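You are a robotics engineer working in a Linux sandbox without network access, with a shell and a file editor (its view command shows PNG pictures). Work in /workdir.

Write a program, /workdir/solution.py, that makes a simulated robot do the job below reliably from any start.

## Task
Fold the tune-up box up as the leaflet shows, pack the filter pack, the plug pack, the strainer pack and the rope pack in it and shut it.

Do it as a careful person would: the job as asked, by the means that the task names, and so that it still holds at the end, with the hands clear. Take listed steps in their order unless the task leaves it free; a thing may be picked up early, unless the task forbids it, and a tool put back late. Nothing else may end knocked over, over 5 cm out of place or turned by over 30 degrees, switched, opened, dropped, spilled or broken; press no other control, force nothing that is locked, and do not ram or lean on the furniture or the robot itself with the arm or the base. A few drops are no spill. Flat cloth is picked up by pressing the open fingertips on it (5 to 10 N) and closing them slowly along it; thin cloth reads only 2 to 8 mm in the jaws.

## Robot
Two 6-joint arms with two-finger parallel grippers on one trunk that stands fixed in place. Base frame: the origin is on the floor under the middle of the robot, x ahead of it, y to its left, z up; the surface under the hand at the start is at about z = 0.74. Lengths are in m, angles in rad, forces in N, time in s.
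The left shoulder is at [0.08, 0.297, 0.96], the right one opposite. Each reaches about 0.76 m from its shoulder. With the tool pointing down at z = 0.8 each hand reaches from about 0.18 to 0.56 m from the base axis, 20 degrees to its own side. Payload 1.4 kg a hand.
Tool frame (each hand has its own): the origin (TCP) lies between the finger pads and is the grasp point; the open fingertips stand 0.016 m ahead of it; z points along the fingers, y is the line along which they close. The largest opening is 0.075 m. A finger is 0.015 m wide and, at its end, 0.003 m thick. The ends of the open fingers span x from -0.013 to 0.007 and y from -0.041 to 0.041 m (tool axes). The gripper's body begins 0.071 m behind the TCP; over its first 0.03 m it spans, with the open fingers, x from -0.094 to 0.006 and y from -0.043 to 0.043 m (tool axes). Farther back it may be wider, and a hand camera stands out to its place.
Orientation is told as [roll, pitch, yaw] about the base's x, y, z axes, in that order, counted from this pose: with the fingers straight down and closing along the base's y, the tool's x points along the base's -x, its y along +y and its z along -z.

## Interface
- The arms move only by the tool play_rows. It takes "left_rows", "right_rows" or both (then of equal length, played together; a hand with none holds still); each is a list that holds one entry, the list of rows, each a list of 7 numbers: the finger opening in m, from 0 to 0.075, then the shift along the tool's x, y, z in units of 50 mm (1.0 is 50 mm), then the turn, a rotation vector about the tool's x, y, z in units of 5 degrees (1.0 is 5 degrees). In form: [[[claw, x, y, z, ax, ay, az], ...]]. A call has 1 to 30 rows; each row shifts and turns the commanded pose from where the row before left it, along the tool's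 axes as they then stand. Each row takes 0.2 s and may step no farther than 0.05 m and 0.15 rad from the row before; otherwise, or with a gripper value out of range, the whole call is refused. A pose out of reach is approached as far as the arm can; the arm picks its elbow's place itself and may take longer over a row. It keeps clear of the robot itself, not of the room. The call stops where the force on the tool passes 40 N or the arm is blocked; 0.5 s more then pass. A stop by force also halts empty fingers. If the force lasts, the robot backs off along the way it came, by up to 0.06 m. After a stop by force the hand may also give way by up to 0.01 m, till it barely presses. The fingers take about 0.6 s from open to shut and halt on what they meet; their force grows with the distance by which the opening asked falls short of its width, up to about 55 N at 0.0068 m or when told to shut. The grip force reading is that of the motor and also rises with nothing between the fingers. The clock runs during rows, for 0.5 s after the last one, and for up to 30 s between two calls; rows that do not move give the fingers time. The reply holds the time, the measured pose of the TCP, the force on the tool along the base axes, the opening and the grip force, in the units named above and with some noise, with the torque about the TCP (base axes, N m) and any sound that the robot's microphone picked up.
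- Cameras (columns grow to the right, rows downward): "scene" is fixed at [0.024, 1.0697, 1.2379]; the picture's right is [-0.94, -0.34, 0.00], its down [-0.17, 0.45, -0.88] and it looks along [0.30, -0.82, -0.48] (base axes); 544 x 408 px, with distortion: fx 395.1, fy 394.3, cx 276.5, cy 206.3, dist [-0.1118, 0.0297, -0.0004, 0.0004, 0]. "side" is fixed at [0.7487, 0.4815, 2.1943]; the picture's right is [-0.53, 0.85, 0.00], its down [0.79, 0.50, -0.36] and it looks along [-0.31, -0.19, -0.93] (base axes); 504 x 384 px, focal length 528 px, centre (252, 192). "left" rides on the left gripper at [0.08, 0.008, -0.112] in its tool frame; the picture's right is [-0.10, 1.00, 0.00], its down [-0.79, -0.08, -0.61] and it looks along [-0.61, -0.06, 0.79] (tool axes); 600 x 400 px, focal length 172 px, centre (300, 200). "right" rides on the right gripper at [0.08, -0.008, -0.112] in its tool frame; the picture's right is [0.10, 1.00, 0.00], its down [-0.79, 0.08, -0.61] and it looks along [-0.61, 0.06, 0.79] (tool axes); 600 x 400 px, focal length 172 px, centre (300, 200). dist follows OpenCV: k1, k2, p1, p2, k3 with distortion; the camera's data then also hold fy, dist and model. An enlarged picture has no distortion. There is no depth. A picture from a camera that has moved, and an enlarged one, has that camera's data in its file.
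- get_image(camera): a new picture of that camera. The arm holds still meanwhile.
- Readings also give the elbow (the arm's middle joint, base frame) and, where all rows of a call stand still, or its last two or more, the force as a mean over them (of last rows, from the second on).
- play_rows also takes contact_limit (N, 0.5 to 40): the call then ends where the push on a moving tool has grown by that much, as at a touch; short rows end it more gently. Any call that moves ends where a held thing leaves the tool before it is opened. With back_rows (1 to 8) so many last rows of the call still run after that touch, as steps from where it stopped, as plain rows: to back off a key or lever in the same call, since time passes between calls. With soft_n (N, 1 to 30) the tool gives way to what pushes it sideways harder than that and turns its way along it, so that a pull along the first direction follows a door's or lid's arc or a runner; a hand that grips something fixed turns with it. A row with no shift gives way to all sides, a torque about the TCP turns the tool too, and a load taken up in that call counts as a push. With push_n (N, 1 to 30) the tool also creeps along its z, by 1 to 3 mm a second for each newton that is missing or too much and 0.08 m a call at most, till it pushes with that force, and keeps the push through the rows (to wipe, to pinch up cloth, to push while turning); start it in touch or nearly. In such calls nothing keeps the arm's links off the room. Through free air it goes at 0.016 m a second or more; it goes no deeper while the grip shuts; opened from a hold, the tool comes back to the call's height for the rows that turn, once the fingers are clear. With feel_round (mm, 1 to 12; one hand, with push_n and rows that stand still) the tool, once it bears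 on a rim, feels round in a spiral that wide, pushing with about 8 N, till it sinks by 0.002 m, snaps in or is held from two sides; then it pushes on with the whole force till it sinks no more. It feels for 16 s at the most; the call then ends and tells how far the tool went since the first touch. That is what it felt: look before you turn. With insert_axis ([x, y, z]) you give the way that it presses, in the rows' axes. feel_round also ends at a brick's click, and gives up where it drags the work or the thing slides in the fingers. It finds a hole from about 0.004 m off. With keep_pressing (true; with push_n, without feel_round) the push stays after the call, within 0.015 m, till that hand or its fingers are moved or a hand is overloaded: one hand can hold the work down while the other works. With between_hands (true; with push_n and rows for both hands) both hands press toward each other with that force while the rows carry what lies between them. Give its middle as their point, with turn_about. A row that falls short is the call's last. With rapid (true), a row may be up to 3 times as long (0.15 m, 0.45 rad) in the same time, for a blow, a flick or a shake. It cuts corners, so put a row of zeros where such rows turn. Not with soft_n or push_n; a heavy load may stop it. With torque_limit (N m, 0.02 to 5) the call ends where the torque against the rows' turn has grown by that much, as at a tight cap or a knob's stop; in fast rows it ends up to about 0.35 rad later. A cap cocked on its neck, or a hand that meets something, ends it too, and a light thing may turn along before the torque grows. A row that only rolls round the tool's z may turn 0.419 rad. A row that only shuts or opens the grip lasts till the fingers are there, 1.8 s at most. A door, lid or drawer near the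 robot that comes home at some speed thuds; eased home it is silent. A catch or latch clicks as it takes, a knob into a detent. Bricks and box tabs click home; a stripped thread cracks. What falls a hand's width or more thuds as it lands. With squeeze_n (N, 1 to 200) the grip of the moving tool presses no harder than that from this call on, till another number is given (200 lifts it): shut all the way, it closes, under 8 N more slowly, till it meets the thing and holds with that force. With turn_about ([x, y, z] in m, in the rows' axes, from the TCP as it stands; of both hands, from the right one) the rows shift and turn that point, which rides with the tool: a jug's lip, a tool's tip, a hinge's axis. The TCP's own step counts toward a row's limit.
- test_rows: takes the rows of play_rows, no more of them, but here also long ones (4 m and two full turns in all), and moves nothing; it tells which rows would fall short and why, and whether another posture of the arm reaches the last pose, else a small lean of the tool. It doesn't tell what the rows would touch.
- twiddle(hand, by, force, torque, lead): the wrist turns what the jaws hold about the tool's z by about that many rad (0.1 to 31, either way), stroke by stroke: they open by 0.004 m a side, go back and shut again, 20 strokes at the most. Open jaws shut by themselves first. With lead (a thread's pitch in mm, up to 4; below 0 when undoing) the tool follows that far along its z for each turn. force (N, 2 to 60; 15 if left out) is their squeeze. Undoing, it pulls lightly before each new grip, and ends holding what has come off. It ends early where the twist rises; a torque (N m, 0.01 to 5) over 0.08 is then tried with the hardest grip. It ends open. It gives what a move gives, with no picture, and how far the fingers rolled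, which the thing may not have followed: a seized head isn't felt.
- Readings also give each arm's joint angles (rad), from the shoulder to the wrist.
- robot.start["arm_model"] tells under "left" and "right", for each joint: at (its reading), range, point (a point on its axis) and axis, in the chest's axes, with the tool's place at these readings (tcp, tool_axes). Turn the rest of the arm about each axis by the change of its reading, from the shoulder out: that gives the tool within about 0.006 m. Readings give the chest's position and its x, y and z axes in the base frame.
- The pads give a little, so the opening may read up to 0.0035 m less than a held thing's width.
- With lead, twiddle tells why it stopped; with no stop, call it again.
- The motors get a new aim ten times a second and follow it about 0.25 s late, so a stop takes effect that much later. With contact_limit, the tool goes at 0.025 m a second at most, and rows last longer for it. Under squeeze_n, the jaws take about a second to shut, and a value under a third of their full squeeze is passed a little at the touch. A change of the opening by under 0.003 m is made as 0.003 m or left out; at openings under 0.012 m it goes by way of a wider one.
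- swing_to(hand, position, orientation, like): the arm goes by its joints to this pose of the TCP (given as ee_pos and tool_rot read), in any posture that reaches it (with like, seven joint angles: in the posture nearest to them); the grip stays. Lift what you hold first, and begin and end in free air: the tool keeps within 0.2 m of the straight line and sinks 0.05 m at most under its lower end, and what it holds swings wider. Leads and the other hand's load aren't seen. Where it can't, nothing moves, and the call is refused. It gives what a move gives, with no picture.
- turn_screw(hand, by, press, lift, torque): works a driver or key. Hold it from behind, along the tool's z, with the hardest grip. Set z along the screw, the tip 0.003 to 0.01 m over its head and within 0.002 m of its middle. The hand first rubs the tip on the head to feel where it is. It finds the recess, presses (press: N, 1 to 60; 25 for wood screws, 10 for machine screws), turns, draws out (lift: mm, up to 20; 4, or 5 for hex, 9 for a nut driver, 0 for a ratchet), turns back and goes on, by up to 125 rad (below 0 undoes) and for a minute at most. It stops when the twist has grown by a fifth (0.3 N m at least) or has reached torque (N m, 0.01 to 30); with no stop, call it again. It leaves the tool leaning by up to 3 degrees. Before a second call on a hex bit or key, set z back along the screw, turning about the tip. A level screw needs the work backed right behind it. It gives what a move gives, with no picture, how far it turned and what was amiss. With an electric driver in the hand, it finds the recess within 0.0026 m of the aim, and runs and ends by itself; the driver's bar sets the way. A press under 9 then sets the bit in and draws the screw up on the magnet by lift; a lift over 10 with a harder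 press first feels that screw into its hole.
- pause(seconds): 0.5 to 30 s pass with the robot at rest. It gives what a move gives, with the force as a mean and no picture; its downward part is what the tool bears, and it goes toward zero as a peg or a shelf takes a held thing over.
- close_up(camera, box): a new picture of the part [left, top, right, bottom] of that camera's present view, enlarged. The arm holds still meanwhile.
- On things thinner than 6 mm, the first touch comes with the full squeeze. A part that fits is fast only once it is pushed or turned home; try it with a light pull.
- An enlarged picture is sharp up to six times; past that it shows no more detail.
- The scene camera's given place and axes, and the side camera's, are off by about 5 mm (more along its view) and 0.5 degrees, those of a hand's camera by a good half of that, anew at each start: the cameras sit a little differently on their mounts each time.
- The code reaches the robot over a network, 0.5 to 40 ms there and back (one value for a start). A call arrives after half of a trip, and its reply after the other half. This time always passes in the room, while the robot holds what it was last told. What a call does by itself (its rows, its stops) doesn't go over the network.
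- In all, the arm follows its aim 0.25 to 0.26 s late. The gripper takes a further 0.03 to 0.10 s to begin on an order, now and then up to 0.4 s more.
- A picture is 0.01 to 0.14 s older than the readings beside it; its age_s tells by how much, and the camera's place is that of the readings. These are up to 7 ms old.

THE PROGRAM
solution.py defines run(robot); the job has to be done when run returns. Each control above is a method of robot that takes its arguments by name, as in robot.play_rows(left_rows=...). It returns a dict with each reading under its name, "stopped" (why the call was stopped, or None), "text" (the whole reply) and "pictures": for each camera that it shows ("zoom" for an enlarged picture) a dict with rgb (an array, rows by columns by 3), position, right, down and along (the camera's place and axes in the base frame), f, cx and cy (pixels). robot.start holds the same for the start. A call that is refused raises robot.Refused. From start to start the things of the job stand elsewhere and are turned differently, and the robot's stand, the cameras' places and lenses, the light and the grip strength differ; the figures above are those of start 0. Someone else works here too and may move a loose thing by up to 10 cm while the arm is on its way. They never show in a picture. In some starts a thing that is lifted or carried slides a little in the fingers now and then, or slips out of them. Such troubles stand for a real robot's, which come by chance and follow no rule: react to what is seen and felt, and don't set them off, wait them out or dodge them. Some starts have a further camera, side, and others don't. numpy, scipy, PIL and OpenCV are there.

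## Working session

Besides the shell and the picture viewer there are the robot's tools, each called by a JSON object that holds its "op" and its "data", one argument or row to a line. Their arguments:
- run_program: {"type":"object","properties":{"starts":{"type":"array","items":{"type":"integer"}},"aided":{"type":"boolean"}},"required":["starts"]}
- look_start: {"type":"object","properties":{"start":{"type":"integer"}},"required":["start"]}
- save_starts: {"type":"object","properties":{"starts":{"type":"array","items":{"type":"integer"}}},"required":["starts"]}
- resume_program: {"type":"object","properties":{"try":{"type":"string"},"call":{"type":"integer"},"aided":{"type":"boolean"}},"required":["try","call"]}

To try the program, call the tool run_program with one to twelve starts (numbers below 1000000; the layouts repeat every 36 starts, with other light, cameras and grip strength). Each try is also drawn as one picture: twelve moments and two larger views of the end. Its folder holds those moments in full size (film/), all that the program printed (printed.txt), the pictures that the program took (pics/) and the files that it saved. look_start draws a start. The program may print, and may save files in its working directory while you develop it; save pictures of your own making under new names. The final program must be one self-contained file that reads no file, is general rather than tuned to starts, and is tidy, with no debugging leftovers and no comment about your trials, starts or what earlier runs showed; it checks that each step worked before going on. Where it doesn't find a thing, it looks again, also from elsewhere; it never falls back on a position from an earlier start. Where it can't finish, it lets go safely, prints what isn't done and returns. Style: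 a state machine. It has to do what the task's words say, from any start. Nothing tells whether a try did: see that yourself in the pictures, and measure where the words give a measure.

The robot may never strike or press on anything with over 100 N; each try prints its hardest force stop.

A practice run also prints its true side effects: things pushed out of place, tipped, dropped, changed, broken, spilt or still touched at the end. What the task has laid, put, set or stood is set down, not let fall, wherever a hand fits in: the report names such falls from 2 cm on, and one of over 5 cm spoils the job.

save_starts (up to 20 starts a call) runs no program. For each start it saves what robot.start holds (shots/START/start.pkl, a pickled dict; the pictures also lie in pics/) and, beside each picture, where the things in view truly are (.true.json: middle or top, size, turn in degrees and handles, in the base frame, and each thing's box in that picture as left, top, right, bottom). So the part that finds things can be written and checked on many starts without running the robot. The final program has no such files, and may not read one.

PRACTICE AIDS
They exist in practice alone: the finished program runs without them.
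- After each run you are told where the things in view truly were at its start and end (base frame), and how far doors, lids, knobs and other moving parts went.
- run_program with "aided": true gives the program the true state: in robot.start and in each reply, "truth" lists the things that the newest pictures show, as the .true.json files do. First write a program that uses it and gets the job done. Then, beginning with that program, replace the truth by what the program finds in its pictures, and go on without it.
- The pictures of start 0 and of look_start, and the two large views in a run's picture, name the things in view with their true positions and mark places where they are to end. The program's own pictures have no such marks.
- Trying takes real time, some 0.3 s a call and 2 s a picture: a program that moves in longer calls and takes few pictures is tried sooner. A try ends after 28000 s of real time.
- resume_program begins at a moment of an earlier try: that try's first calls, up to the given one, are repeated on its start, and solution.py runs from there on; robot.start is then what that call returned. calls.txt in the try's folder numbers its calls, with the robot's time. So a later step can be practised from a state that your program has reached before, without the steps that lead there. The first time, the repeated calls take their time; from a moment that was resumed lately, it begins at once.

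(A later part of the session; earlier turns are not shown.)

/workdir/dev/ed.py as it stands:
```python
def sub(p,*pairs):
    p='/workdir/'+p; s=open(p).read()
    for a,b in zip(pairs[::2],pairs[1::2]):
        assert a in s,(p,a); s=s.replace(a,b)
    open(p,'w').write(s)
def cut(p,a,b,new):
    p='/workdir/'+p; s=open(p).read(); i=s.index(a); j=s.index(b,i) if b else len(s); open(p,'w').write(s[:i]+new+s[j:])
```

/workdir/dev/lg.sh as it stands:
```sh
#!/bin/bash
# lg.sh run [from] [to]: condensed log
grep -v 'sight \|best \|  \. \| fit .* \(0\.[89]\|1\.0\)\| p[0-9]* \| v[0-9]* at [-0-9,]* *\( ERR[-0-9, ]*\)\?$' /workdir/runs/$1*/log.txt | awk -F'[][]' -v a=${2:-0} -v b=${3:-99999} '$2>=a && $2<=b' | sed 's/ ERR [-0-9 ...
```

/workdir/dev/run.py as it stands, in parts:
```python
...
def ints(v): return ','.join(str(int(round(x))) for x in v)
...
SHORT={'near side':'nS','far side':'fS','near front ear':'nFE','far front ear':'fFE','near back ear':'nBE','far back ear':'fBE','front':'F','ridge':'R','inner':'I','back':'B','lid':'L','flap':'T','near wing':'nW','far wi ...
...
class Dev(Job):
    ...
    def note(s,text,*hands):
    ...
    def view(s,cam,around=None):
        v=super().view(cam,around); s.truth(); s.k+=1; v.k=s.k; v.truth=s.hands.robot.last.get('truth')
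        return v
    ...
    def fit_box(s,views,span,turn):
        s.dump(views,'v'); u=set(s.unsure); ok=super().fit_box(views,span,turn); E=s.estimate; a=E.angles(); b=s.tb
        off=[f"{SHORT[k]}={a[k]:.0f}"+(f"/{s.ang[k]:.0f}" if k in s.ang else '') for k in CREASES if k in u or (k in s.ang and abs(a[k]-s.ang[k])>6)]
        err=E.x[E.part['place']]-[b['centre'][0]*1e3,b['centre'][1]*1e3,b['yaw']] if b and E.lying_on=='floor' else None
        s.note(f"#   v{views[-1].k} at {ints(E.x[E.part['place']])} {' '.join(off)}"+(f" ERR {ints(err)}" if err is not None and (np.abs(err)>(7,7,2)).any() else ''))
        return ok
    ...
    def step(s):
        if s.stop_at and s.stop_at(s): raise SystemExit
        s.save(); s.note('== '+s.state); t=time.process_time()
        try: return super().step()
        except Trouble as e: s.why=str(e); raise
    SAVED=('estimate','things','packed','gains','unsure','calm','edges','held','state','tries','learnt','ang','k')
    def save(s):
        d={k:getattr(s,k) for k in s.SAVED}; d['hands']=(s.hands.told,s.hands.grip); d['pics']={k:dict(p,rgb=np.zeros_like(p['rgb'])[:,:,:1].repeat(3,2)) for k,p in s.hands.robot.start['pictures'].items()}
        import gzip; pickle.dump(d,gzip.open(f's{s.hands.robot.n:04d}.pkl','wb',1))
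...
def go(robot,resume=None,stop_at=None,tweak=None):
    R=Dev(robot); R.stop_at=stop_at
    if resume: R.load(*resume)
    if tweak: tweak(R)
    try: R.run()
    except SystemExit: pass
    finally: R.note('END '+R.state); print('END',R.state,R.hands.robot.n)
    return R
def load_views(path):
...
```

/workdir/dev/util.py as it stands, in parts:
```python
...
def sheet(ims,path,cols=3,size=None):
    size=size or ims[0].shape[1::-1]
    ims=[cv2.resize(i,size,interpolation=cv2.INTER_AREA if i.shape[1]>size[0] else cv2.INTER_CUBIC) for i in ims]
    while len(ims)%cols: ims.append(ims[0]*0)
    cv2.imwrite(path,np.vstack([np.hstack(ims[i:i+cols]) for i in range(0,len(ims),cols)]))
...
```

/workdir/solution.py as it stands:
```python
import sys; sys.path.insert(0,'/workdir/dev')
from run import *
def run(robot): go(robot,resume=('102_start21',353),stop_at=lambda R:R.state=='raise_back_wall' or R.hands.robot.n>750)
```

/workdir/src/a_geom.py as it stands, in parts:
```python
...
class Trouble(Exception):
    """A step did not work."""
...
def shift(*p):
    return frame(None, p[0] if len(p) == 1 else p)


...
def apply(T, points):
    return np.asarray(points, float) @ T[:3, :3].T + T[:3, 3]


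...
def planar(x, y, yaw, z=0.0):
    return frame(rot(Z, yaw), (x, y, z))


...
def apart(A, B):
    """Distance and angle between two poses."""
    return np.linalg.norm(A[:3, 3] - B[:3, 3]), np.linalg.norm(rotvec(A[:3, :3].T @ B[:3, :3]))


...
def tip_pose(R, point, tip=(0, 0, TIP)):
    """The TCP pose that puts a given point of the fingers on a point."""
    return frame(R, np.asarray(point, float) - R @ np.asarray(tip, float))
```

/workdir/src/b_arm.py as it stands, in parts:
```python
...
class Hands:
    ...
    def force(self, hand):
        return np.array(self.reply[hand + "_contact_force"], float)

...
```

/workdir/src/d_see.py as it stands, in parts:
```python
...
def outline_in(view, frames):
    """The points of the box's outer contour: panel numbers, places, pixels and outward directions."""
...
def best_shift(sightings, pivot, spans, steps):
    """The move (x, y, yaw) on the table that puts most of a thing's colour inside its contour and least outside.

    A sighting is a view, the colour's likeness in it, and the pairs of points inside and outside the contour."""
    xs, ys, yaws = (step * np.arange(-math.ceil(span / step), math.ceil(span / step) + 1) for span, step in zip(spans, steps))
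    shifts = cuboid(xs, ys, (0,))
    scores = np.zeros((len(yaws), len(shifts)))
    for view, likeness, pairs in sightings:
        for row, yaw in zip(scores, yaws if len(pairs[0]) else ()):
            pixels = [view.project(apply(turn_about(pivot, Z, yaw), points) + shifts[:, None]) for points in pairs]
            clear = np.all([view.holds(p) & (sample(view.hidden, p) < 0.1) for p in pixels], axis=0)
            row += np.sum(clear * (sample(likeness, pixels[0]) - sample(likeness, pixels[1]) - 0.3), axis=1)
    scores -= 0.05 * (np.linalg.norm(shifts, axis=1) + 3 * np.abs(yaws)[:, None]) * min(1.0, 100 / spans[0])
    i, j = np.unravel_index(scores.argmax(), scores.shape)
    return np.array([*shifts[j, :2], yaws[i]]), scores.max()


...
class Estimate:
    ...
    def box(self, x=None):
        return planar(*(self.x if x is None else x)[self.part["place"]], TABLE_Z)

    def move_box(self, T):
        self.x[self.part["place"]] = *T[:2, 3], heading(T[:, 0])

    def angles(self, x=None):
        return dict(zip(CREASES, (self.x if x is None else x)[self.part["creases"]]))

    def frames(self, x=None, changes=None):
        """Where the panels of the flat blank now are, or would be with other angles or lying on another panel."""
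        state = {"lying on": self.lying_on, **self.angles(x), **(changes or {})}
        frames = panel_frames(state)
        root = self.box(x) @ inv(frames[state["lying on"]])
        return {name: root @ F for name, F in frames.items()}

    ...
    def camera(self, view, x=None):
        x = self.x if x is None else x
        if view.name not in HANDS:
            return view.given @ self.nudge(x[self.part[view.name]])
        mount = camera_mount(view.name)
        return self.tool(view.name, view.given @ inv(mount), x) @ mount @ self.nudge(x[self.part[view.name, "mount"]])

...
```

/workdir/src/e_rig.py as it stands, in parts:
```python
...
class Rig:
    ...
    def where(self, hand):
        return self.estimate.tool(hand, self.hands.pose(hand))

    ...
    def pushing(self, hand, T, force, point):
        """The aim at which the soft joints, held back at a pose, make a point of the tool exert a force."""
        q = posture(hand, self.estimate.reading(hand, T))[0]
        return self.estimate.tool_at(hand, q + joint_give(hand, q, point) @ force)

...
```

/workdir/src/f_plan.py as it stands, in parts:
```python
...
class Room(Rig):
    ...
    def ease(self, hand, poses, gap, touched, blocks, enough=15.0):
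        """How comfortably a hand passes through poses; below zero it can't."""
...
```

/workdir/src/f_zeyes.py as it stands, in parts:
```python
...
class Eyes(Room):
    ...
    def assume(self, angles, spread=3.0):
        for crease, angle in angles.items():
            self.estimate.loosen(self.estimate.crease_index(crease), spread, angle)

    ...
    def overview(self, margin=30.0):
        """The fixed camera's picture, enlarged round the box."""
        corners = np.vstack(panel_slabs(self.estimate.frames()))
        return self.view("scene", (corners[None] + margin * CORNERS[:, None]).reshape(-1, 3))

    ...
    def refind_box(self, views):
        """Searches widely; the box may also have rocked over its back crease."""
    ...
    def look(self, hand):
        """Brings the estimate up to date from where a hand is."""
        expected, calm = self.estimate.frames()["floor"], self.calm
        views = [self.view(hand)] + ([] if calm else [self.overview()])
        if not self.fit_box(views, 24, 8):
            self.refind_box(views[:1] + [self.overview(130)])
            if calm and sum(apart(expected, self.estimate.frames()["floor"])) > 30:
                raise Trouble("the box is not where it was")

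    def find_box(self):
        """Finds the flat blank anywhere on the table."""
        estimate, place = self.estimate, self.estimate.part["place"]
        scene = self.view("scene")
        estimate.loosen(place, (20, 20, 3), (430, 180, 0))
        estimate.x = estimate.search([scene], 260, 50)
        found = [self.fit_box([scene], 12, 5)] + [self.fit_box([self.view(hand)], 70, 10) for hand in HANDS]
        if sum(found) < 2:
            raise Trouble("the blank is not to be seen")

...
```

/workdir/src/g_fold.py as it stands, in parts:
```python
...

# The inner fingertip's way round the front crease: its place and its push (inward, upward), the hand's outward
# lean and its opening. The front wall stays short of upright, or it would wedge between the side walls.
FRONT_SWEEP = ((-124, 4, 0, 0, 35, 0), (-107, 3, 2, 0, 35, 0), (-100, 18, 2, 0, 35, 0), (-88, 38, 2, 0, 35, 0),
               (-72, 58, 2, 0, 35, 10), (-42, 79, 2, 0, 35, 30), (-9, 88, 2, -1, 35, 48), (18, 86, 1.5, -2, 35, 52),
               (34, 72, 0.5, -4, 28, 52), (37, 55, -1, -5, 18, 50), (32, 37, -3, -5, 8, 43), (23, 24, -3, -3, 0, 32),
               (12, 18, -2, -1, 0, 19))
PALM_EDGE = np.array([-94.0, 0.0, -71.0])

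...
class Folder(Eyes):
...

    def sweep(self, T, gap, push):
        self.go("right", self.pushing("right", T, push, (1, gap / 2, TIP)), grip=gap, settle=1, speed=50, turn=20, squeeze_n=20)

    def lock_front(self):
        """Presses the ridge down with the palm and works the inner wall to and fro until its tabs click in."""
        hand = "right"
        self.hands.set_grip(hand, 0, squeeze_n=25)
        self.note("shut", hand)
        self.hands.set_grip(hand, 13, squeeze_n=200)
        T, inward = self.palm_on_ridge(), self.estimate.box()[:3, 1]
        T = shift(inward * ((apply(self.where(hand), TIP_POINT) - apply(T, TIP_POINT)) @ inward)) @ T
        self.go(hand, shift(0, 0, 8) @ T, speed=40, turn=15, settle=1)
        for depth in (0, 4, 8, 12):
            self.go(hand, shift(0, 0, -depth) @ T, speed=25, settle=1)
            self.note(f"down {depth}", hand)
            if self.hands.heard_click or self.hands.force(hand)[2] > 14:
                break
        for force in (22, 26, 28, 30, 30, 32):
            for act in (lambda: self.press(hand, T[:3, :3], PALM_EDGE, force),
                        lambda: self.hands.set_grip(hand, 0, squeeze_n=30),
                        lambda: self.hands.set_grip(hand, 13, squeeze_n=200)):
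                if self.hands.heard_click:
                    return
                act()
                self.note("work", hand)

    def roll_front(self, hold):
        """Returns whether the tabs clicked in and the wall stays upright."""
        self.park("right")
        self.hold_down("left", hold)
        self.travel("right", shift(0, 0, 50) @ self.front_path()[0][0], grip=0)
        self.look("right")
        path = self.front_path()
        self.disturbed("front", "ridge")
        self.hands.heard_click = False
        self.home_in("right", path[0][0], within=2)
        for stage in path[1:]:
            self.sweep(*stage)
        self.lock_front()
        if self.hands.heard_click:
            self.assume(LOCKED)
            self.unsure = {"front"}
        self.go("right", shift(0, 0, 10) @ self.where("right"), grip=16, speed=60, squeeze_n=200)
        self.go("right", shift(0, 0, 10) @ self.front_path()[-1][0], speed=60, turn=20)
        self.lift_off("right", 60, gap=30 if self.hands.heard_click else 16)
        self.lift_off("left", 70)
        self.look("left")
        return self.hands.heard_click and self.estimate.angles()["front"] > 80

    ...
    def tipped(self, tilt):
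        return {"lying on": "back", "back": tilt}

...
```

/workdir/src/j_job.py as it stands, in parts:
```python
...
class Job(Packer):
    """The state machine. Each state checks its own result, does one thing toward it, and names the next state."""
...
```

```bash
cd /workdir; cat dev/util.py | head -60; cat > /tmp/v.py <<'EOF'
import sys; sys.path.insert(0,'/workdir/dev')
from run import *
from util import *
ims=[]
for f in sys.argv[1:]:
    d=load_views(f); E=d['est']
    for v in d['views']:
        v.pose=E.camera(v); im=v.rgb.copy()
        _,_,px,_=outline_in(v,E.frames())
        for p in px.astype(int): cv2.circle(im,tuple(p),1,(0,255,0),-1)
        im[v.hidden>.5]=(im[v.hidden>.5]*0.6+(0,0,90)).astype(np.uint8)
        ims.append(im)
    print(f,{SHORT[k]:round(a) for k,a in E.angles().items()},{SHORT[k]:round(a) for k,a in d['ang'].items()})
sheet(ims)
EOF
cp /tmp/v.py dev/v.py; python3 dev/v.py runs/103_start21/v118.pkl runs/103_start21/v112.pkl
```

```text
import sys,pickle,json,glob; sys.path.insert(0,'/workdir/src')
from d_see import *
def draw(view,B,angles={},pose=None,im=None,col=(0,255,0),k=1):
    if im is None: im=cv2.resize(view.rgb[:,:,::-1],None,fx=k,fy=k,interpolation=cv2.INTER_CUBIC)
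    F=panel_frames(angles)
    for n,(pa,pt,ax,o) in PANELS.items():
        P=apply(B@F[n],np.c_[o,np.full(len(o),CARD)])
        for a,b in zip(P,np.roll(P,-1,0)):
            S=np.linspace(a,b,8); c=apply(inv(view.pose if pose is None else pose),S); S=S[c[:,2]>20]
            if len(S)>1: cv2.polylines(im,[np.round(((view.project(S,pose)+.5)*k-.5)*16).astype(np.int32)],False,col,1,cv2.LINE_AA,4)
    return im
def sheet(ims,path,cols=3,size=None):
    size=size or ims[0].shape[1::-1]
    ims=[cv2.resize(i,size,interpolation=cv2.INTER_AREA if i.shape[1]>size[0] else cv2.INTER_CUBIC) for i in ims]
    while len(ims)%cols: ims.append(ims[0]*0)
    cv2.imwrite(path,np.vstack([np.hstack(ims[i:i+cols]) for i in range(0,len(ims),cols)]))
def true_box(th):
    b=th['tune-up box']; return planar(b['centre'][0]*1e3,b['centre'][1]*1e3,b['yaw'],TABLE_Z)
runs/103_start21/v118.pkl {'F': 56, 'R': 22, 'I': 25, 'B': 0, 'L': 0, 'T': 0, 'nS': 80, 'nFE': 80, 'nBE': 87, 'nW': -1, 'fS': 82, 'fFE': 88, 'fBE': 83, 'fW': 0} {'nS': 79, 'nFE': 82, 'nBE': 84, 'F': 52, 'B': 0, 'R': 8, 'nW': 0, 'I': 43, 'L': 0, 'fS': 81, 'fFE': 88, 'fBE': 83, 'T': 0, 'fW': 0}
runs/103_start21/v112.pkl {'F': 0, 'R': 7, 'I': 9, 'B': 0, 'L': 0, 'T': 0, 'nS': 80, 'nFE': 81, 'nBE': 87, 'nW': -1, 'fS': 80, 'fFE': 88, 'fBE': 83, 'fW': 0} {'nS': 79, 'nFE': 99, 'nBE': 84, 'F': 92, 'B': 0, 'R': 8, 'nW': 0, 'I': 43, 'L': 0, 'fS': 81, 'fFE': 100, 'fBE': 83, 'T': 0, 'fW': 0}Traceback (most recent call last):
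  File "/workdir/dev/v.py", line 14, in <module>
    sheet(ims)
    ~~~~~^^^^^
TypeError: sheet() missing 1 required positional argument: 'path'
```

```bash
cd /workdir; sed -i "s#^sheet(ims)#sheet([i[:,:,::-1] for i in ims],'/workdir/view/a.png',cols=2,size=(600,400))#" dev/v.py; python3 dev/v.py runs/103_start21/v118.pkl runs/103_start21/v117.pkl runs/103_start21/v109.pkl runs/103_start21/v145.pkl >/dev/null
```

```text
(no output)
```

View /workdir/view/a.png

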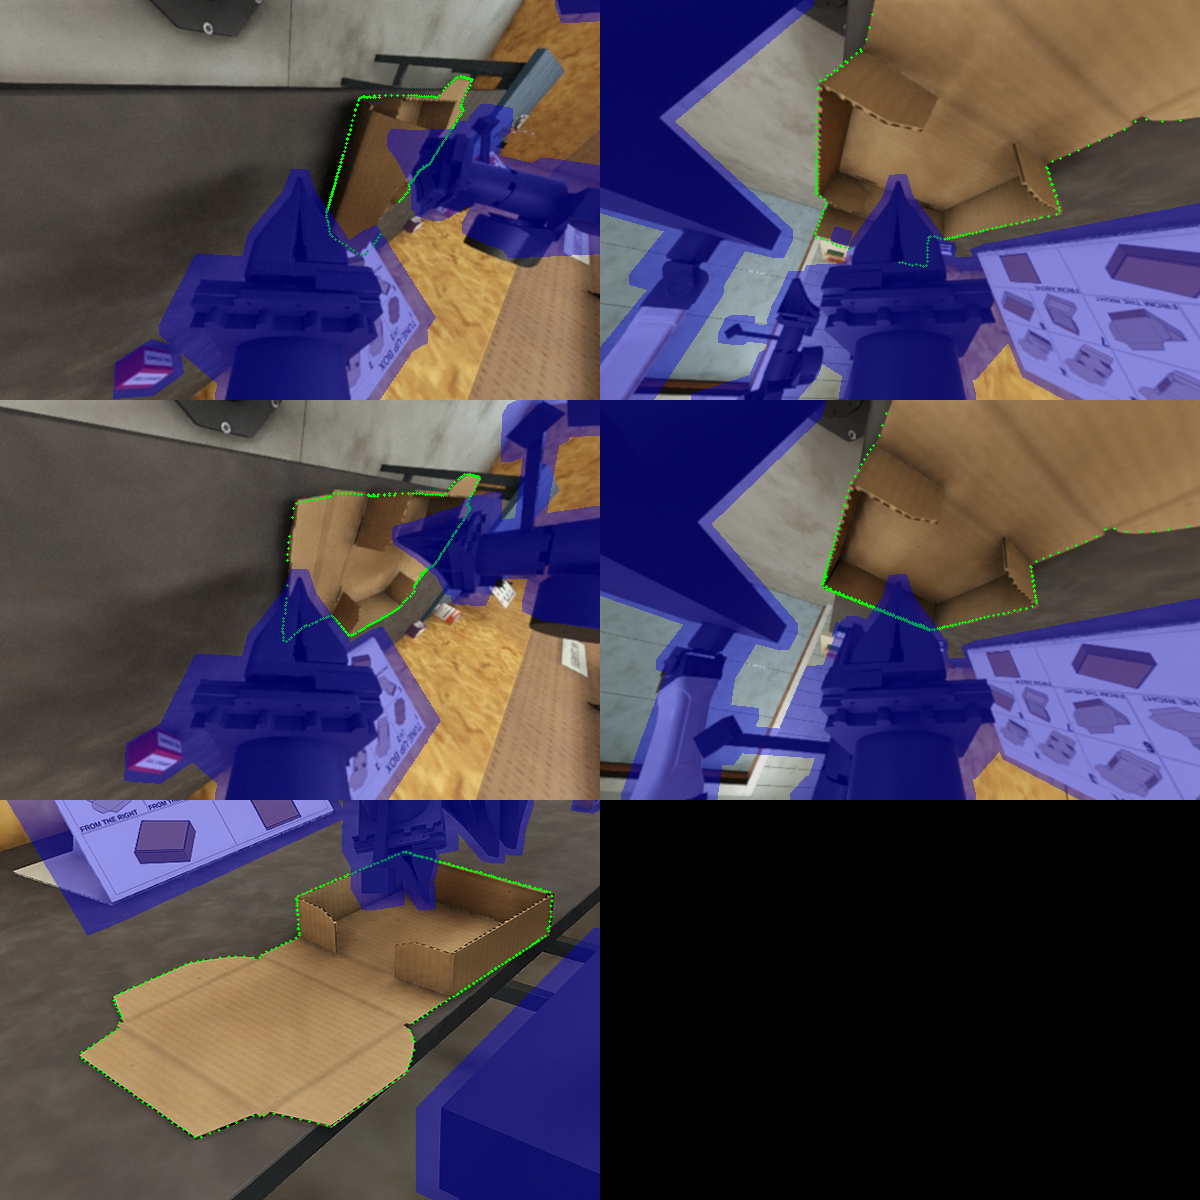

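```bash
cd /workdir; cat > /tmp/e1.py <<'EOF'
import sys; sys.path.insert(0,'/workdir/dev')
from ed import *
cut('src/f_zeyes.py','''        views = [self.view(hand)] + ([] if calm''','''    def find_box''','''        own = self.view(hand)
        if (calm and self.fit_box([own], 0, 0)) or self.fit_box([own, self.overview()], 24, 8):
            return
        self.refind_box([own, self.overview(130)])
        if calm and sum(apart(expected, self.estimate.frames()["floor"])) > 30:
            raise Trouble("the box is not where it was")

''')
sub('src/d_see.py','min(1.0, 100 / spans[0])','100 / max(100, spans[0])')
cut('src/g_fold.py','''# The inner fingertip's way round''','''PALM_EDGE =''','''# The inner fingertip's way round the front crease: its place and its push (inward, upward), the hand's outward
# lean and its opening. It spirals inward, so that the front wall stays short of upright and doesn't crush the ears.
FRONT_SWEEP = ((-124, 4, 0, 0, 35, 0), (-107, 3, 2, 0, 35, 0), (-100, 18, 2, 0, 35, 0), (-88, 38, 2, 0, 35, 0),
               (-72, 59, 2, 0, 35, 10), (-43, 82, 2, 0, 35, 30), (-10, 94, 2, -1, 35, 48), (20, 93, 1.5, -2, 35, 56),
               (37, 80, 0.5, -4, 30, 60), (42, 64, 0, -6, 22, 60), (39, 52, -1, -7, 15, 54), (35, 42, -2, -7, 9, 48),
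               (30, 33, -3, -6, 4, 42), (23, 25, -3, -4, 0, 34), (13, 19, -2, -2, 0, 21))
''')
cut('src/g_fold.py','''    def sweep(self''','''    def lock_front''','''    def sweep(self, path):
        """Follows the stages, makes up for the wrist giving way inward, and holds back where the load grows high."""
        hand, inward, aside, lowest = "right", self.estimate.box()[:3, 1], 0.0, -np.inf
        for T, gap, push in path:
            tip = (1, gap / 2, TIP)
            aimed = shift(aside * inward) @ self.pushing(hand, T, push, tip)
            aimed[2, 3] = max(aimed[2, 3], lowest)
            self.go(hand, aimed, grip=gap, settle=1, speed=50, turn=20, squeeze_n=20)
            self.note(f"sweep {aside:.0f} {ints(apply(inv(self.estimate.box()) @ self.where(hand), tip) + (0, 86.6, 0))}", hand)
            aside = np.clip(aside + 0.6 * (apply(T, tip) - apply(self.where(hand), tip)) @ inward, -10, 0)
            lowest = aimed[2, 3] - (30 - self.hands.force(hand)[2]) / 1.5

''')
sub('src/g_fold.py','''        for stage in path[1:]:
            self.sweep(*stage)
''','''        self.sweep(path[1:])
''')
EOF
python3 /tmp/e1.py
cat > solution.py <<'EOF'
import sys; sys.path.insert(0,'/workdir/dev')
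from run import *
def run(robot): go(robot,resume=('103_start21',468),stop_at=lambda R:R.hands.robot.n>470)
EOF
```

```text
(no output)
```

{"op": "resume_program", "data": {
  "try": "103_start21",
  "call": 468,
  "aided": true
}}

```text
start 21: the program ran to its end; ended at 851 s after 44 calls; force stops 0; side effects: none; picture: runs/104_start21/film.png
truly, at the start (base frame, m): tune-up box middle [0.462, 0.039, 0.741], turned -1.0 degrees; filter pack middle [0.372, -0.276, 0.753], turned 173.0 degrees; tune-up box inside top [0.462, 0.041, 0.743], turned -1.0 degrees; plug pack middle [0.489, -0.223, 0.752], turned 16.0 degrees; strainer pack middle [0.621, -0.353, 0.754], turned 8.0 degrees; rope pack middle [0.631, -0.236, 0.752], turned -141.0 degrees; tune-up box left side middle [0.339, 0.042, 0.741], turned to 0.0 degrees (shut 90.0, open 0.0); tune-up box left front ear middle [0.337, -0.071, 0.741], turned to -0.0 degrees (shut 90.0, open 0.0); tune-up box left back ear middle [0.341, 0.154, 0.741], turned to 0.0 degrees (shut 90.0, open 0.0); tune-up box front wall middle [0.46, -0.074, 0.741], turned to -0.0 degrees (shut 90.0, open 0.0); tune-up box back wall middle [0.464, 0.153, 0.741], turned to -0.0 degrees (shut 90.0, open 0.0); tune-up box wall top middle [0.459, -0.104, 0.741], turned to -0.0 degrees (shut 90.0, open 0.0); tune-up box left lid wing middle [0.354, 0.266, 0.741], turned to 0.0 degrees (shut 90.0, open 0.0); tune-up box inner wall middle [0.459, -0.133, 0.741], turned to -0.0 degrees (shut 90.0, open 0.0); tune-up box lid middle [0.466, 0.261, 0.741], turned to 0.0 degrees (shut 90.0, open 0.0); tune-up box right side middle [0.585, 0.037, 0.741], turned to 0.0 degrees (shut 90.0, open 0.0)
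truly, at the end (base frame, m): tune-up box middle [0.398, 0.053, 0.742], turned -1.0 degrees; filter pack middle [0.347, -0.476, 0.753], turned 90.0 degrees; tune-up box inside top [0.398, 0.054, 0.743], turned -1.0 degrees; plug pack middle [0.427, -0.476, 0.752], turned -89.0 degrees; strainer pack middle [0.621, -0.353, 0.754], turned 8.0 degrees; rope pack middle [0.631, -0.236, 0.752], turned -141.0 degrees; tune-up box wall top middle [0.397, -0.031, 0.795], turned to 80.5 degrees (shut 90.0, open 0.0); tune-up box left front ear middle [0.329, -0.03, 0.769], turned to 89.6 degrees (shut 90.0, open 0.0); tune-up box inner wall middle [0.397, -0.027, 0.77], turned to 98.6 degrees (shut 90.0, open 0.0); tune-up box front wall middle [0.397, -0.034, 0.768], turned to 89.5 degrees (shut 90.0, open 0.0); tune-up box left back ear middle [0.331, 0.14, 0.769], turned to 84.2 degrees (shut 90.0, open 0.0); tune-up box left side middle [0.301, 0.054, 0.768], turned to 88.9 degrees (shut 90.0, open 0.0); tune-up box right front ear middle [0.464, -0.032, 0.769], turned to 89.6 degrees (shut 90.0, open 0.0); tune-up box right back ear middle [0.467, 0.138, 0.769], turned to 83.2 degrees (shut 90.0, open 0.0); tune-up box back wall middle [0.4, 0.166, 0.741], turned to -0.0 degrees (shut 90.0, open 0.0); tune-up box right side middle [0.495, 0.051, 0.768], turned to 88.9 degrees (shut 90.0, open 0.0)
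truly, parts that move: tune-up box left side turns from 90 (shut) to 0 (open) degrees: 0 at the start, 0 to 89.4 on the way, 88.9 at the end; tune-up box left front ear turns from 90 (shut) to 0 (open) degrees: -0 at the start, -0.5 to 138.5 on the way, 89.6 at the end; tune-up box left back ear turns from 90 (shut) to 0 (open) degrees: 0 at the start, -0.5 to 142.7 on the way, 84.2 at the end; tune-up box front wall turns from 90 (shut) to 0 (open) degrees: -0 at the start, -0.9 to 92 on the way, 89.5 at the end; tune-up box back wall turns from 90 (shut) to 0 (open) degrees: -0 at the start, -0 to -0 on the way, -0 at the end; tune-up box wall top turns from 90 (shut) to 0 (open) degrees: -0 at the start, -0 to 80.6 on the way, 80.5 at the end; tune-up box left lid wing turns from 90 (shut) to 0 (open) degrees: 0 at the start, 0 to 0 on the way, 0 at the end; tune-up box inner wall turns from 90 (shut) to 0 (open) degrees: -0 at the start, -0.1 to 121.4 on the way, 98.6 at the end
END raise_back_wall 512
```

```bash
cd /workdir; dev/lg.sh 104 | head -150
```

```text
[468] 796s == roll_front_wall {R=2 I=16 nS=75 nFE=82 nBE=84 fS=81 fFE=88 fBE=83} <moved 0,0,0>
[470] 801s    v105 at 391,53,-1 I=8/16
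[474] 806s touched 3 | l -37,36,5 F=-2,2,12 g=0.0/40N
[475] 807s pressed | l -38,38,4 F=2,-1,14 g=0.0/41N
[475] 807s hold | l -38,38,4 F=2,-1,14 g=0.0/41N
[477] 810s    v106 at 390,53,-1 I=8/16
[479] 813s sweep 0 -41,-108,3 | r -41,-194,3 F=1,-4,1 g=0.0/40N
[480] 814s sweep 0 -41,-103,16 {R=7 I=22} | r -41,-190,16 F=0,-4,0 g=0.0/40N
[481] 815s sweep 0 -40,-92,35 {F=6 R=12 I=31} | r -40,-178,35 F=1,-5,0 g=0.0/40N
[482] 816s sweep 0 -40,-75,54 {F=15 R=16 I=37} | r -40,-166,52 F=0,-4,-2 g=9.8/0N
[483] 818s sweep 0 -40,-45,80 {F=39 I=39} | r -40,-144,71 F=1,-2,0 g=29.7/0N
[484] 819s sweep 0 -42,-11,92 {F=67 R=13 I=33} | r -42,-117,79 F=-1,-2,2 g=47.6/0N
[485] 820s sweep 0 -42,19,92 {F=85 nFE=88} | r -42,-91,76 F=-1,-2,2 g=56.3/0N
[486] 822s sweep 0 -43,36,79 {F=92 R=18 I=43 nFE=97 fFE=103} | r -42,-76,64 F=-2,-3,5 g=60.5/1N
[487] 823s sweep 0 -43,40,65 {R=13 I=67 nS=77} | r -43,-74,54 F=1,-3,9 g=60.5/1N
[488] 824s sweep 0 -44,41,59 {R=12 I=78} | r -44,-72,51 F=1,-4,16 g=53.9/1N
[489] 825s sweep -1 -45,39,54 {I=82 nS=79 fFE=100} | r -45,-71,49 F=3,-4,24 g=48.3/1N
[490] 826s sweep -3 -46,36,49 {I=88 fFE=98} | r -46,-71,46 F=2,-2,27 g=42.3/2N
[491] 827s sweep -7 -44,26,39 {F=90 R=16 I=110 nS=83 nFE=90 fFE=90} | r -44,-77,38 F=3,3,19 g=35.7/2N
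[492] 828s sweep -9 -45,18,33 {R=20 I=112 fS=84} | r -45,-79,33 F=0,2,22 g=30.4/17N
[493] 829s shut {R=23 I=114} | r -45,-79,32 F=2,3,23 g=27.6/22N
[496] 834s down 0 {R=50 I=121 nS=88 fS=88} | r -52,-81,23 F=0,-2,13 g=13.6/4N
[497] 835s down 4 | r -53,-81,22 F=2,-2,17 g=13.6/4N
[498] 836s    !! stopped in row 2 (right hand): the held he tool; the commanded pose is now the {R=54 I=118} | r -52,-82,24 F=3,2,6 g=13.6/0N
[498] 836s work | r -52,-82,24 F=3,2,6 g=13.6/0N
[499] 838s work {R=58 I=121} | r -53,-84,24 F=4,1,5 g=8.4/27N
[500] 839s work {I=119} | r -53,-83,24 F=3,2,6 g=12.6/0N
[501] 840s work {R=69 I=108} | r -55,-85,19 F=5,2,25 g=12.6/1N
[502] 841s work {R=71 I=109} | r -55,-87,19 F=-1,0,23 g=8.8/35N
[503] 842s work {R=81 I=99} | r -55,-87,19 F=1,0,24 g=12.9/0N heard=click, click
[512] 851s    v108 at 390,52,-2 F=88/90
[512] 851s END raise_back_wall
```

```bash
cd /workdir; sed -i 's/        if s.stop_at and s.stop_at(s): raise SystemExit\n//' dev/run.py; python3 - <<'EOF'
import sys; sys.path.insert(0,'/workdir/dev')
from ed import *
sub('dev/run.py','''        if s.stop_at and s.stop_at(s): raise SystemExit
        s.save(); s.note''','''        s.save()
        if s.stop_at and s.stop_at(s): raise SystemExit
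        s.note''')
EOF
cat > solution.py <<'EOF'
import sys; sys.path.insert(0,'/workdir/dev')
from run import *
def run(robot): go(robot,resume=('103_start21',468),stop_at=lambda R:R.hands.robot.n>1150 or R.tries.get("get over the troubles",0)>4)
EOF
```

```text
(no output)
```

{"op": "resume_program", "data": {
  "try": "103_start21",
  "call": 468,
  "aided": true
}}

```text
start 21: the program ran to its end; ended at 1400 s after 333 calls; force stops 0; side effects: none; picture: runs/105_start21/film.png
truly, at the start (base frame, m): tune-up box middle [0.462, 0.039, 0.741], turned -1.0 degrees; filter pack middle [0.372, -0.276, 0.753], turned 173.0 degrees; tune-up box inside top [0.462, 0.041, 0.743], turned -1.0 degrees; plug pack middle [0.489, -0.223, 0.752], turned 16.0 degrees; strainer pack middle [0.621, -0.353, 0.754], turned 8.0 degrees; rope pack middle [0.631, -0.236, 0.752], turned -141.0 degrees; tune-up box left side middle [0.339, 0.042, 0.741], turned to 0.0 degrees (shut 90.0, open 0.0); tune-up box left front ear middle [0.337, -0.071, 0.741], turned to -0.0 degrees (shut 90.0, open 0.0); tune-up box left back ear middle [0.341, 0.154, 0.741], turned to 0.0 degrees (shut 90.0, open 0.0); tune-up box front wall middle [0.46, -0.074, 0.741], turned to -0.0 degrees (shut 90.0, open 0.0); tune-up box back wall middle [0.464, 0.153, 0.741], turned to -0.0 degrees (shut 90.0, open 0.0); tune-up box wall top middle [0.459, -0.104, 0.741], turned to -0.0 degrees (shut 90.0, open 0.0); tune-up box left lid wing middle [0.354, 0.266, 0.741], turned to 0.0 degrees (shut 90.0, open 0.0); tune-up box inner wall middle [0.459, -0.133, 0.741], turned to -0.0 degrees (shut 90.0, open 0.0); tune-up box lid middle [0.466, 0.261, 0.741], turned to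 0.0 degrees (shut 90.0, open 0.0); tune-up box right side middle [0.585, 0.037, 0.741], turned to 0.0 degrees (shut 90.0, open 0.0)
truly, at the end (base frame, m): tune-up box middle [0.472, -0.021, 0.741], turned 21.0 degrees; filter pack middle [0.347, -0.476, 0.753], turned 90.0 degrees; tune-up box inside top [0.471, -0.02, 0.743], turned 21.0 degrees; plug pack middle [0.427, -0.476, 0.752], turned -89.0 degrees; strainer pack middle [0.621, -0.353, 0.754], turned 8.0 degrees; rope pack middle [0.631, -0.236, 0.752], turned -141.0 degrees; tune-up box lid flap middle [0.361, 0.273, 0.76], turned to 57.3 degrees (shut 90.0, open 0.0); tune-up box left lid wing middle [0.306, 0.157, 0.762], turned to 89.5 degrees (shut 90.0, open 0.0); tune-up box lid middle [0.394, 0.186, 0.742], turned to -0.1 degrees (shut 90.0, open 0.0); tune-up box right lid wing middle [0.478, 0.221, 0.762], turned to 93.8 degrees (shut 90.0, open 0.0); tune-up box left front ear middle [0.438, -0.123, 0.768], turned to 89.6 degrees (shut 90.0, open 0.0); tune-up box left side middle [0.381, -0.055, 0.768], turned to 90.0 degrees (shut 90.0, open 0.0); tune-up box wall top middle [0.501, -0.099, 0.795], turned to 81.6 degrees (shut 90.0, open 0.0); tune-up box back wall middle [0.432, 0.085, 0.742], turned to 0.1 degrees (shut 90.0, open 0.0); tune-up box front wall middle [0.502, -0.102, 0.768], turned to 89.5 degrees (shut 90.0, open 0.0); tune-up box inner wall middle [0.5, -0.096, 0.769], turned to 97.5 degrees (shut 90.0, open 0.0)
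truly, parts that move: tune-up box left side turns from 90 (shut) to 0 (open) degrees: 0 at the start, 0 to 90 on the way, 90 at the end; tune-up box left front ear turns from 90 (shut) to 0 (open) degrees: -0 at the start, -0 to 97.2 on the way, 89.6 at the end; tune-up box left back ear turns from 90 (shut) to 0 (open) degrees: 0 at the start, 0 to 84.2 on the way, 83.8 at the end; tune-up box front wall turns from 90 (shut) to 0 (open) degrees: -0 at the start, -0.9 to 91.9 on the way, 89.5 at the end; tune-up box back wall turns from 90 (shut) to 0 (open) degrees: -0 at the start, -0 to 0.4 on the way, 0.1 at the end; tune-up box wall top turns from 90 (shut) to 0 (open) degrees: -0 at the start, -0 to 81.7 on the way, 81.6 at the end; tune-up box left lid wing turns from 90 (shut) to 0 (open) degrees: 0 at the start, 0 to 150.4 on the way, 89.5 at the end; tune-up box inner wall turns from 90 (shut) to 0 (open) degrees: -0 at the start, -0 to 121.6 on the way, 97.5 at the end
set_tray_down: there is no place on the table for this step
set_tray_down: there is no place on the table for this step
set_tray_down: there is no place on the table for this step
set_tray_down: there is no place on the table for this step
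set_tray_down: there is no place on the table for this step
END set_tray_down 801
```

```bash
cd /workdir; dev/lg.sh 105 512 | grep -v '\] [0-9]*s \(level\|touched\|pressed\|roll [1-3]\?[0-9] \|== fold_lid\)' | head -190
```

```text
[512] 852s    v108 at 390,53,-2 F=87/90
[512] 852s == raise_back_wall
[515] 859s    v109 at 390,54,-2 R=75/82
[518] 863s gripped | l -96,1,34 F=1,0,-2 g=2.1/52N
[519] 866s    !! stopped in row 12 (left hand): the held he tool; the commanded pose is now the {nS=90} <moved -4,21,0> | l -98,31,71 F=0,-1,0 g=0.0/2
[519] 866s tilt 88 | l -98,31,71 F=0,-1,0 g=0.0/26N
[522] 885s tilt 41 | l -100,43,82 F=-1,1,0 g=0.0/25N
[523] 886s opened | l -100,44,82 F=-1,0,0 g=30.1/0N
[526] 887s    v111 at 387,75,-2 R=69/82
[526] 887s == raise_back_wall
[528] 890s    v112 at 387,75,-2 R=69/82
[543] 911s shut | l 106,236,-3 F=2,0,23 g=50.8/10N
[550] 920s roll 40 {fW=44} | l 88,236,5 F=7,0,28 g=40.9/14N
[556] 932s    v114 at 382,76,-1 R=69/82 I=105/97 fW=22/22
[558] 934s    v115 at 382,76,-1 R=69/82 I=105/97
[565] 942s roll 0.0 | l 109,236,1 F=2,-1,20 g=45.5/13N
[572] 951s roll 40 {fW=64} | l 91,235,4 F=7,2,25 g=39.2/15N
[578] 963s    v117 at 382,77,0 R=69/82 I=108/97 fW=37/36
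[580] 964s    v118 at 382,77,0 R=69/82 I=108/97
[588] 974s roll 0.0 {fW=55} | l 102,236,0 F=2,-1,20 g=27.6/5N
[595] 980s roll 40 {fW=99} | l 84,237,-1 F=0,-2,28 g=23.4/0N
[601] 992s    v120 at 372,77,1 R=69/82 I=111/97 fW=56/57
[603] 994s    v121 at 372,77,1 R=69/82 I=111/97
[612] 1005s roll 35.0 {fW=118} | l 63,238,11 F=-7,-3,25 g=36.4/0N
[613] 1006s roll 35.0 {fW=157} | l 56,238,5 F=4,-1,7 g=12.3/2N
[614] 1017s held | l 55,237,5 F=2,-1,10 g=12.3/2N
[618] 1021s    v123 at 372,77,2 R=69/82 I=115/97 fW=93/94
[620] 1026s    v124 at 372,75,2 R=70/82 I=115/98
[634] 1045s shut <moved 0,2,0> | l -50,321,2 F=1,3,24 g=50.8/12N
[641] 1053s roll 40 {T=45} | l -51,314,16 F=1,8,23 g=41.6/13N
[647] 1064s    v126 at 372,76,2 R=68/82 I=117/98 T=21/22
[649] 1065s    v127 at 371,76,2 R=69/82 I=118/98
[656] 1073s roll 0.0 | l -50,322,3 F=3,0,23 g=46.2/12N
[663] 1081s roll 40 {T=65} | l -51,313,16 F=2,-2,29 g=38.8/9N
[665] 1088s    !! stopped in row 2 (left hand): the held te tool; the commanded pose is now the  {T=72} <moved -3,4,0> | l -52,319,25 F=-1,0,3 g=31.5/
[669] 1091s    v129 at 369,78,1 R=67/82 I=119/98 T=36/37
[671] 1092s    v130 at 369,78,1 R=68/82 I=120/98
[677] 1099s roll 0.0 {T=55} | l -51,314,4 F=3,0,18 g=30.1/2N
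[684] 1107s roll 40 {T=100} | l -52,304,12 F=1,-2,28 g=24.8/0N
[690] 1118s    v132 at 370,66,2 R=67/82 I=122/98 T=57/57
[692] 1124s    v133 at 370,66,2 R=66/82 I=122/98
[695] 1129s gripped | l -95,40,29 F=1,-1,1 g=2.4/27N
[696] 1132s dragged <moved 93,-88,18> | l -16,-85,29 F=-3,5,1 g=2.4/26N
[700] 1134s    v135 at 463,-24,20 R=67/82 I=123/98
[702] 1139s    v136 at 463,-24,20 R=67/82 I=123/98
[708] 1146s roll -9.0 | l -115,246,-1 F=-1,-1,19 g=52.5/9N
[709] 1147s roll -3 {nW=7} | l -113,246,2 F=-6,-1,20 g=52.2/14N
[716] 1155s roll 40 {nW=53} | l -105,244,17 F=-2,-3,26 g=40.9/12N
[722] 1166s    v138 at 462,-23,20 R=68/82 I=124/98 nW=27/28
[724] 1168s    v139 at 462,-23,20 R=68/82 I=124/98
[730] 1175s roll 0.0 | l -114,246,4 F=-3,-1,20 g=42.7/9N
[737] 1184s roll 40 {nW=72} | l -103,244,15 F=0,-2,26 g=35.7/13N
[743] 1195s    v141 at 461,-23,20 R=69/82 I=124/98 nW=41/41
[745] 1197s    v142 at 461,-23,20 R=69/82 I=124/98
[752] 1206s roll 35.0 {nW=116} | l -71,269,14 F=2,-1,19 g=33.6/0N
[753] 1207s roll 35.0 {nW=147} | l -68,269,10 F=-1,0,14 g=14.0/2N
[754] 1218s held {nW=150} | l -68,269,9 F=0,-1,12 g=11.9/6N
[758] 1222s    v144 at 461,-23,20 R=68/82 I=125/98 nW=88/90
[758] 1222s == set_tray_down
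[760] 1227s    v145 at 461,-24,20 R=67/82 I=125/98 fFE=82/90
[762] 1230s gripped | l -96,25,28 F=0,0,0 g=2.1/52N
[763] 1231s tilt 0 <moved 2,0,1> | l -96,24,28 F=-1,4,1 g=2.1/52N
[764] 1232s opened | l -95,24,28 F=0,1,0 g=30.1/0N
[767] 1234s    v147 at 463,-24,20 R=69/82 I=128/98 B=-0/0 nBE=77/84 fFE=81/90
[767] 1234s == set_tray_down
[767] 1234s RECOVER there is no place on the table for this step
[774] 1272s    v150 at 463,-24,20 R=68/82 I=121/98 nFE=81/90 nBE=76/84 fFE=82/90
[777] 1272s == set_tray_down
[777] 1272s RECOVER there is no place on the table for this step
[780] 1272s    v156 at 464,-24,20 R=69/82 I=120/98 nFE=81/90 nBE=76/84 fFE=81/90
[783] 1272s == set_tray_down
[783] 1272s RECOVER there is no place on the table for this step
[786] 1272s    v162 at 464,-24,20 R=68/82 I=121/98 nFE=81/90 nBE=76/84 fFE=81/90
[789] 1272s == set_tray_down
[789] 1272s RECOVER there is no place on the table for this step
[792] 1272s    v168 at 464,-24,20 R=68/82 I=121/98 nFE=81/90 nBE=75/84 fFE=81/90
[795] 1272s == set_tray_down
[795] 1272s RECOVER there is no place on the table for this step
[798] 1272s    v174 at 464,-24,20 R=68/82 I=121/98 nFE=81/90 nBE=75/84 fFE=81/90
[801] 1272s END set_tray_down
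```

```bash
cd /workdir; cat dev/mock.py | head -50; cat > /tmp/t1.py <<'EOF'
import sys; sys.path.insert(0,'/workdir/dev')
from run import *
import gzip,pickle
class Rb:
    Refused=Exception
    def __init__(s): s.start=pickle.load(open('/workdir/shots/21/start.pkl','rb'))
def load(run,n):
    R=Job(Rb()); R.note=lambda *a:None
    d=pickle.load(gzip.open(glob.glob(f'/workdir/runs/{run}*/s{n:04d}.pkl')[0],'rb')); R.hands.told,R.hands.grip=d.pop('hands'); d.pop('pics'); R.__dict__.update(d); return R
EOF
cp /tmp/t1.py dev/st.py; cat > /tmp/t2.py <<'EOF'
import sys; sys.path.insert(0,'/workdir/dev')
from st import *
R=load('105',512); R.assume(LOCKED)
for place in [(390,54,-2),(380,25,0),(380,0,0),(400,0,0),(360,0,0),(400,-25,0),(380,25,10),(380,25,-10),(380,25,-20),(420,25,0),(420,50,0),(360,50,0)]:
    R.estimate.move_box(planar(*place,TABLE_Z)); out=[]
    for z in (12,20,27,35):
      rated=[]
      tilts=(0,93,43)
      floors=[R.estimate.frames(changes=R.tipped(t))["floor"] for t in tilts]
      blocks=[R.blocks(R.tipped(t)) for t in (tilts[0],*tilts,tilts[-1])]
      for u,v,side,pitch in itertools.product((-96.5,96.5),(-50,-25,0,25),(-1,1),range(0,45,4)):
        grasp=tip_pose(aim(-Z,side*Y)@rot(Y,side*pitch),(u,v,z),TIP_POINT)
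        poses=[F@grasp for F in floors]; poses=[poses[0]@shift(0,0,-45),*poses,poses[-1]@shift(0,0,-45)]
        rated.append((round(R.ease("left",poses,20,SIDES,blocks,12),1),int(u),v,side,pitch))
      out.append(f'{z}:{max(rated)}'.replace('np.float64','').replace(' ',''))
    print(place,*out)
EOF
OMP_NUM_THREADS=1 python3 /tmp/t2.py
```

```text
"""dry run: python3 dev/mock.py [state.pkl]  (kinematics only)"""
import sys,pickle,os,runpy,copy; sys.path.insert(0,'/workdir/src'); sys.path.insert(0,'/workdir/dev')
from b_arm import *
class Mock:
    class Refused(Exception): pass
    mock=True; width=.003; sq=200
    def __init__(s,k=21):
        s.start=pickle.load(open(f'/workdir/shots/{k}/start.pkl','rb')); s.r=dict(s.start); s.r['stopped']=None; s.r['text']=''; s.n=0
        s.start['stopped']=None
        s.T={h:Hands(s).pose(h) for h in HANDS}
    def put(s,h,T):
        s.T[h]=T; s.r[h+'_ee_pos']=(T[:3,3]/1000).tolist(); s.r[h+'_tool_rot']=Rotation.from_matrix(T[:3,:3]@TOOL_DOWN).as_euler('xyz').tolist()
    def play_rows(s,**k):
        s.sq=k.get('squeeze_n',s.sq); s.n+=1; assert set(k)<={'left_rows','right_rows','contact_limit','back_rows','soft_n','push_n','keep_pressing','torque_limit','squeeze_n','turn_about','rapid'},k
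        for h in HANDS:
            if h+'_rows' in k:
                rows=k[h+'_rows'][0]; assert 1<=len(rows)<=30
                T=s.T[h]; z0=T[2,3] if abs(s.r[h+'_contact_force'][2])<10 and len(rows)<6 else -1e3 if len(rows)>=6 else T[2,3]+7
                for r in rows:
                    assert 0<=r[0]<=.075 and np.linalg.norm(r[1:4])<=1 and np.linalg.norm(r[4:])*5<=8.59,r
                    T=T@frame(from_rotvec(np.array(r[4:])*5),np.array(r[1:4])*50)
                s.put(h,T); s.r[h+'_finger_gap']=max(rows[-1][0],s.width if s.sq==12 else .003); s.r[h+'_contact_force']=[0,0,20*(s.T[h][2,3]<z0-5)]
        s.r['time']+=1; return dict(s.r,stopped='touch' if k.get('contact_limit')==10 else None)
    def pause(s,seconds): return copy.copy(s.r)
    def swing_to(s,hand,position,orientation,like):
        s.put(hand,frame(Rotation.from_euler('xyz',orientation).as_matrix()@TOOL_DOWN,np.array(position)*1e3)); return copy.copy(s.r)
    def pic(s,c):
        p=dict(s.start['pictures'][c])
        if c in HANDS:
            C=s.T[c]@camera_mount(c); p.update(position=C[:3,3]/1e3,right=C[:3,0],down=C[:3,1],along=C[:3,2],rgb=p['rgb']*0)
        return p
    def get_image(s,camera): return {'pictures':{camera:s.pic(camera)}}
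    def close_up(s,camera,box): return {'pictures':{'zoom':s.pic(camera)}}
if __name__=='__main__':
    os.makedirs('/tmp/mock',exist_ok=True); os.chdir('/tmp/mock')
    m=Mock(); runpy.run_path('/workdir/solution.py')['run'](m); print('calls',m.n)
(390, 54, -2) 12:(-99.0,96,25,1,44) 20:(-99.0,96,25,1,44) 27:(-99.0,96,25,1,44) 35:(-99.0,96,25,1,44)
(380, 25, 0) 12:(-99.0,96,25,1,44) 20:((0.8),-96,0,1,12) 27:((5.3),-96,0,1,16) 35:((6.1),-96,0,1,20)
(380, 0, 0) 12:(-99.0,96,25,1,44) 20:((0.8),-96,0,1,12) 27:((5.3),-96,0,1,16) 35:((5.3),-96,0,1,16)
(400, 0, 0) 12:(-99.0,96,25,1,44) 20:((0.8),-96,0,1,12) 27:((5.3),-96,0,1,16) 35:((5.2),-96,0,1,16)
(360, 0, 0) 12:(-99.0,96,25,1,44) 20:((0.1),-96,0,1,16) 27:((5.3),-96,0,1,16) 35:((5.3),-96,0,1,16)
(400, -25, 0) 12:(-99.0,96,25,1,44) 20:((0.8),-96,0,1,12) 27:((0.9),-96,-25,1,8) 35:((0.1),-96,0,1,12)
(380, 25, 10) 12:(-99.0,96,25,1,44) 20:(-99.0,96,25,1,44) 27:(-99.0,96,25,1,44) 35:(-99.0,96,25,1,44)
(380, 25, -10) 12:(-99.0,96,25,1,44) 20:(-99.0,96,25,1,44) 27:(-99.0,96,25,1,44) 35:(-99.0,96,25,1,44)
(380, 25, -20) 12:(-99.0,96,25,1,44) 20:(-99.0,96,25,1,44) 27:(-99.0,96,25,1,44) 35:(-99.0,96,25,1,44)
(420, 25, 0) 12:(-99.0,96,25,1,44) 20:((0.8),-96,0,1,12) 27:((5.3),-96,0,1,16) 35:((5.6),-96,0,1,16)
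(420, 50, 0) 12:(-99.0,96,25,1,44) 20:(-99.0,96,25,1,44) 27:(-99.0,96,25,1,44) 35:((0.6),-96,0,1,24)
(360, 50, 0) 12:(-99.0,96,25,1,44) 20:(-99.0,96,25,1,44) 27:(-99.0,96,25,1,44) 35:((0.6),-96,0,1,24)
```

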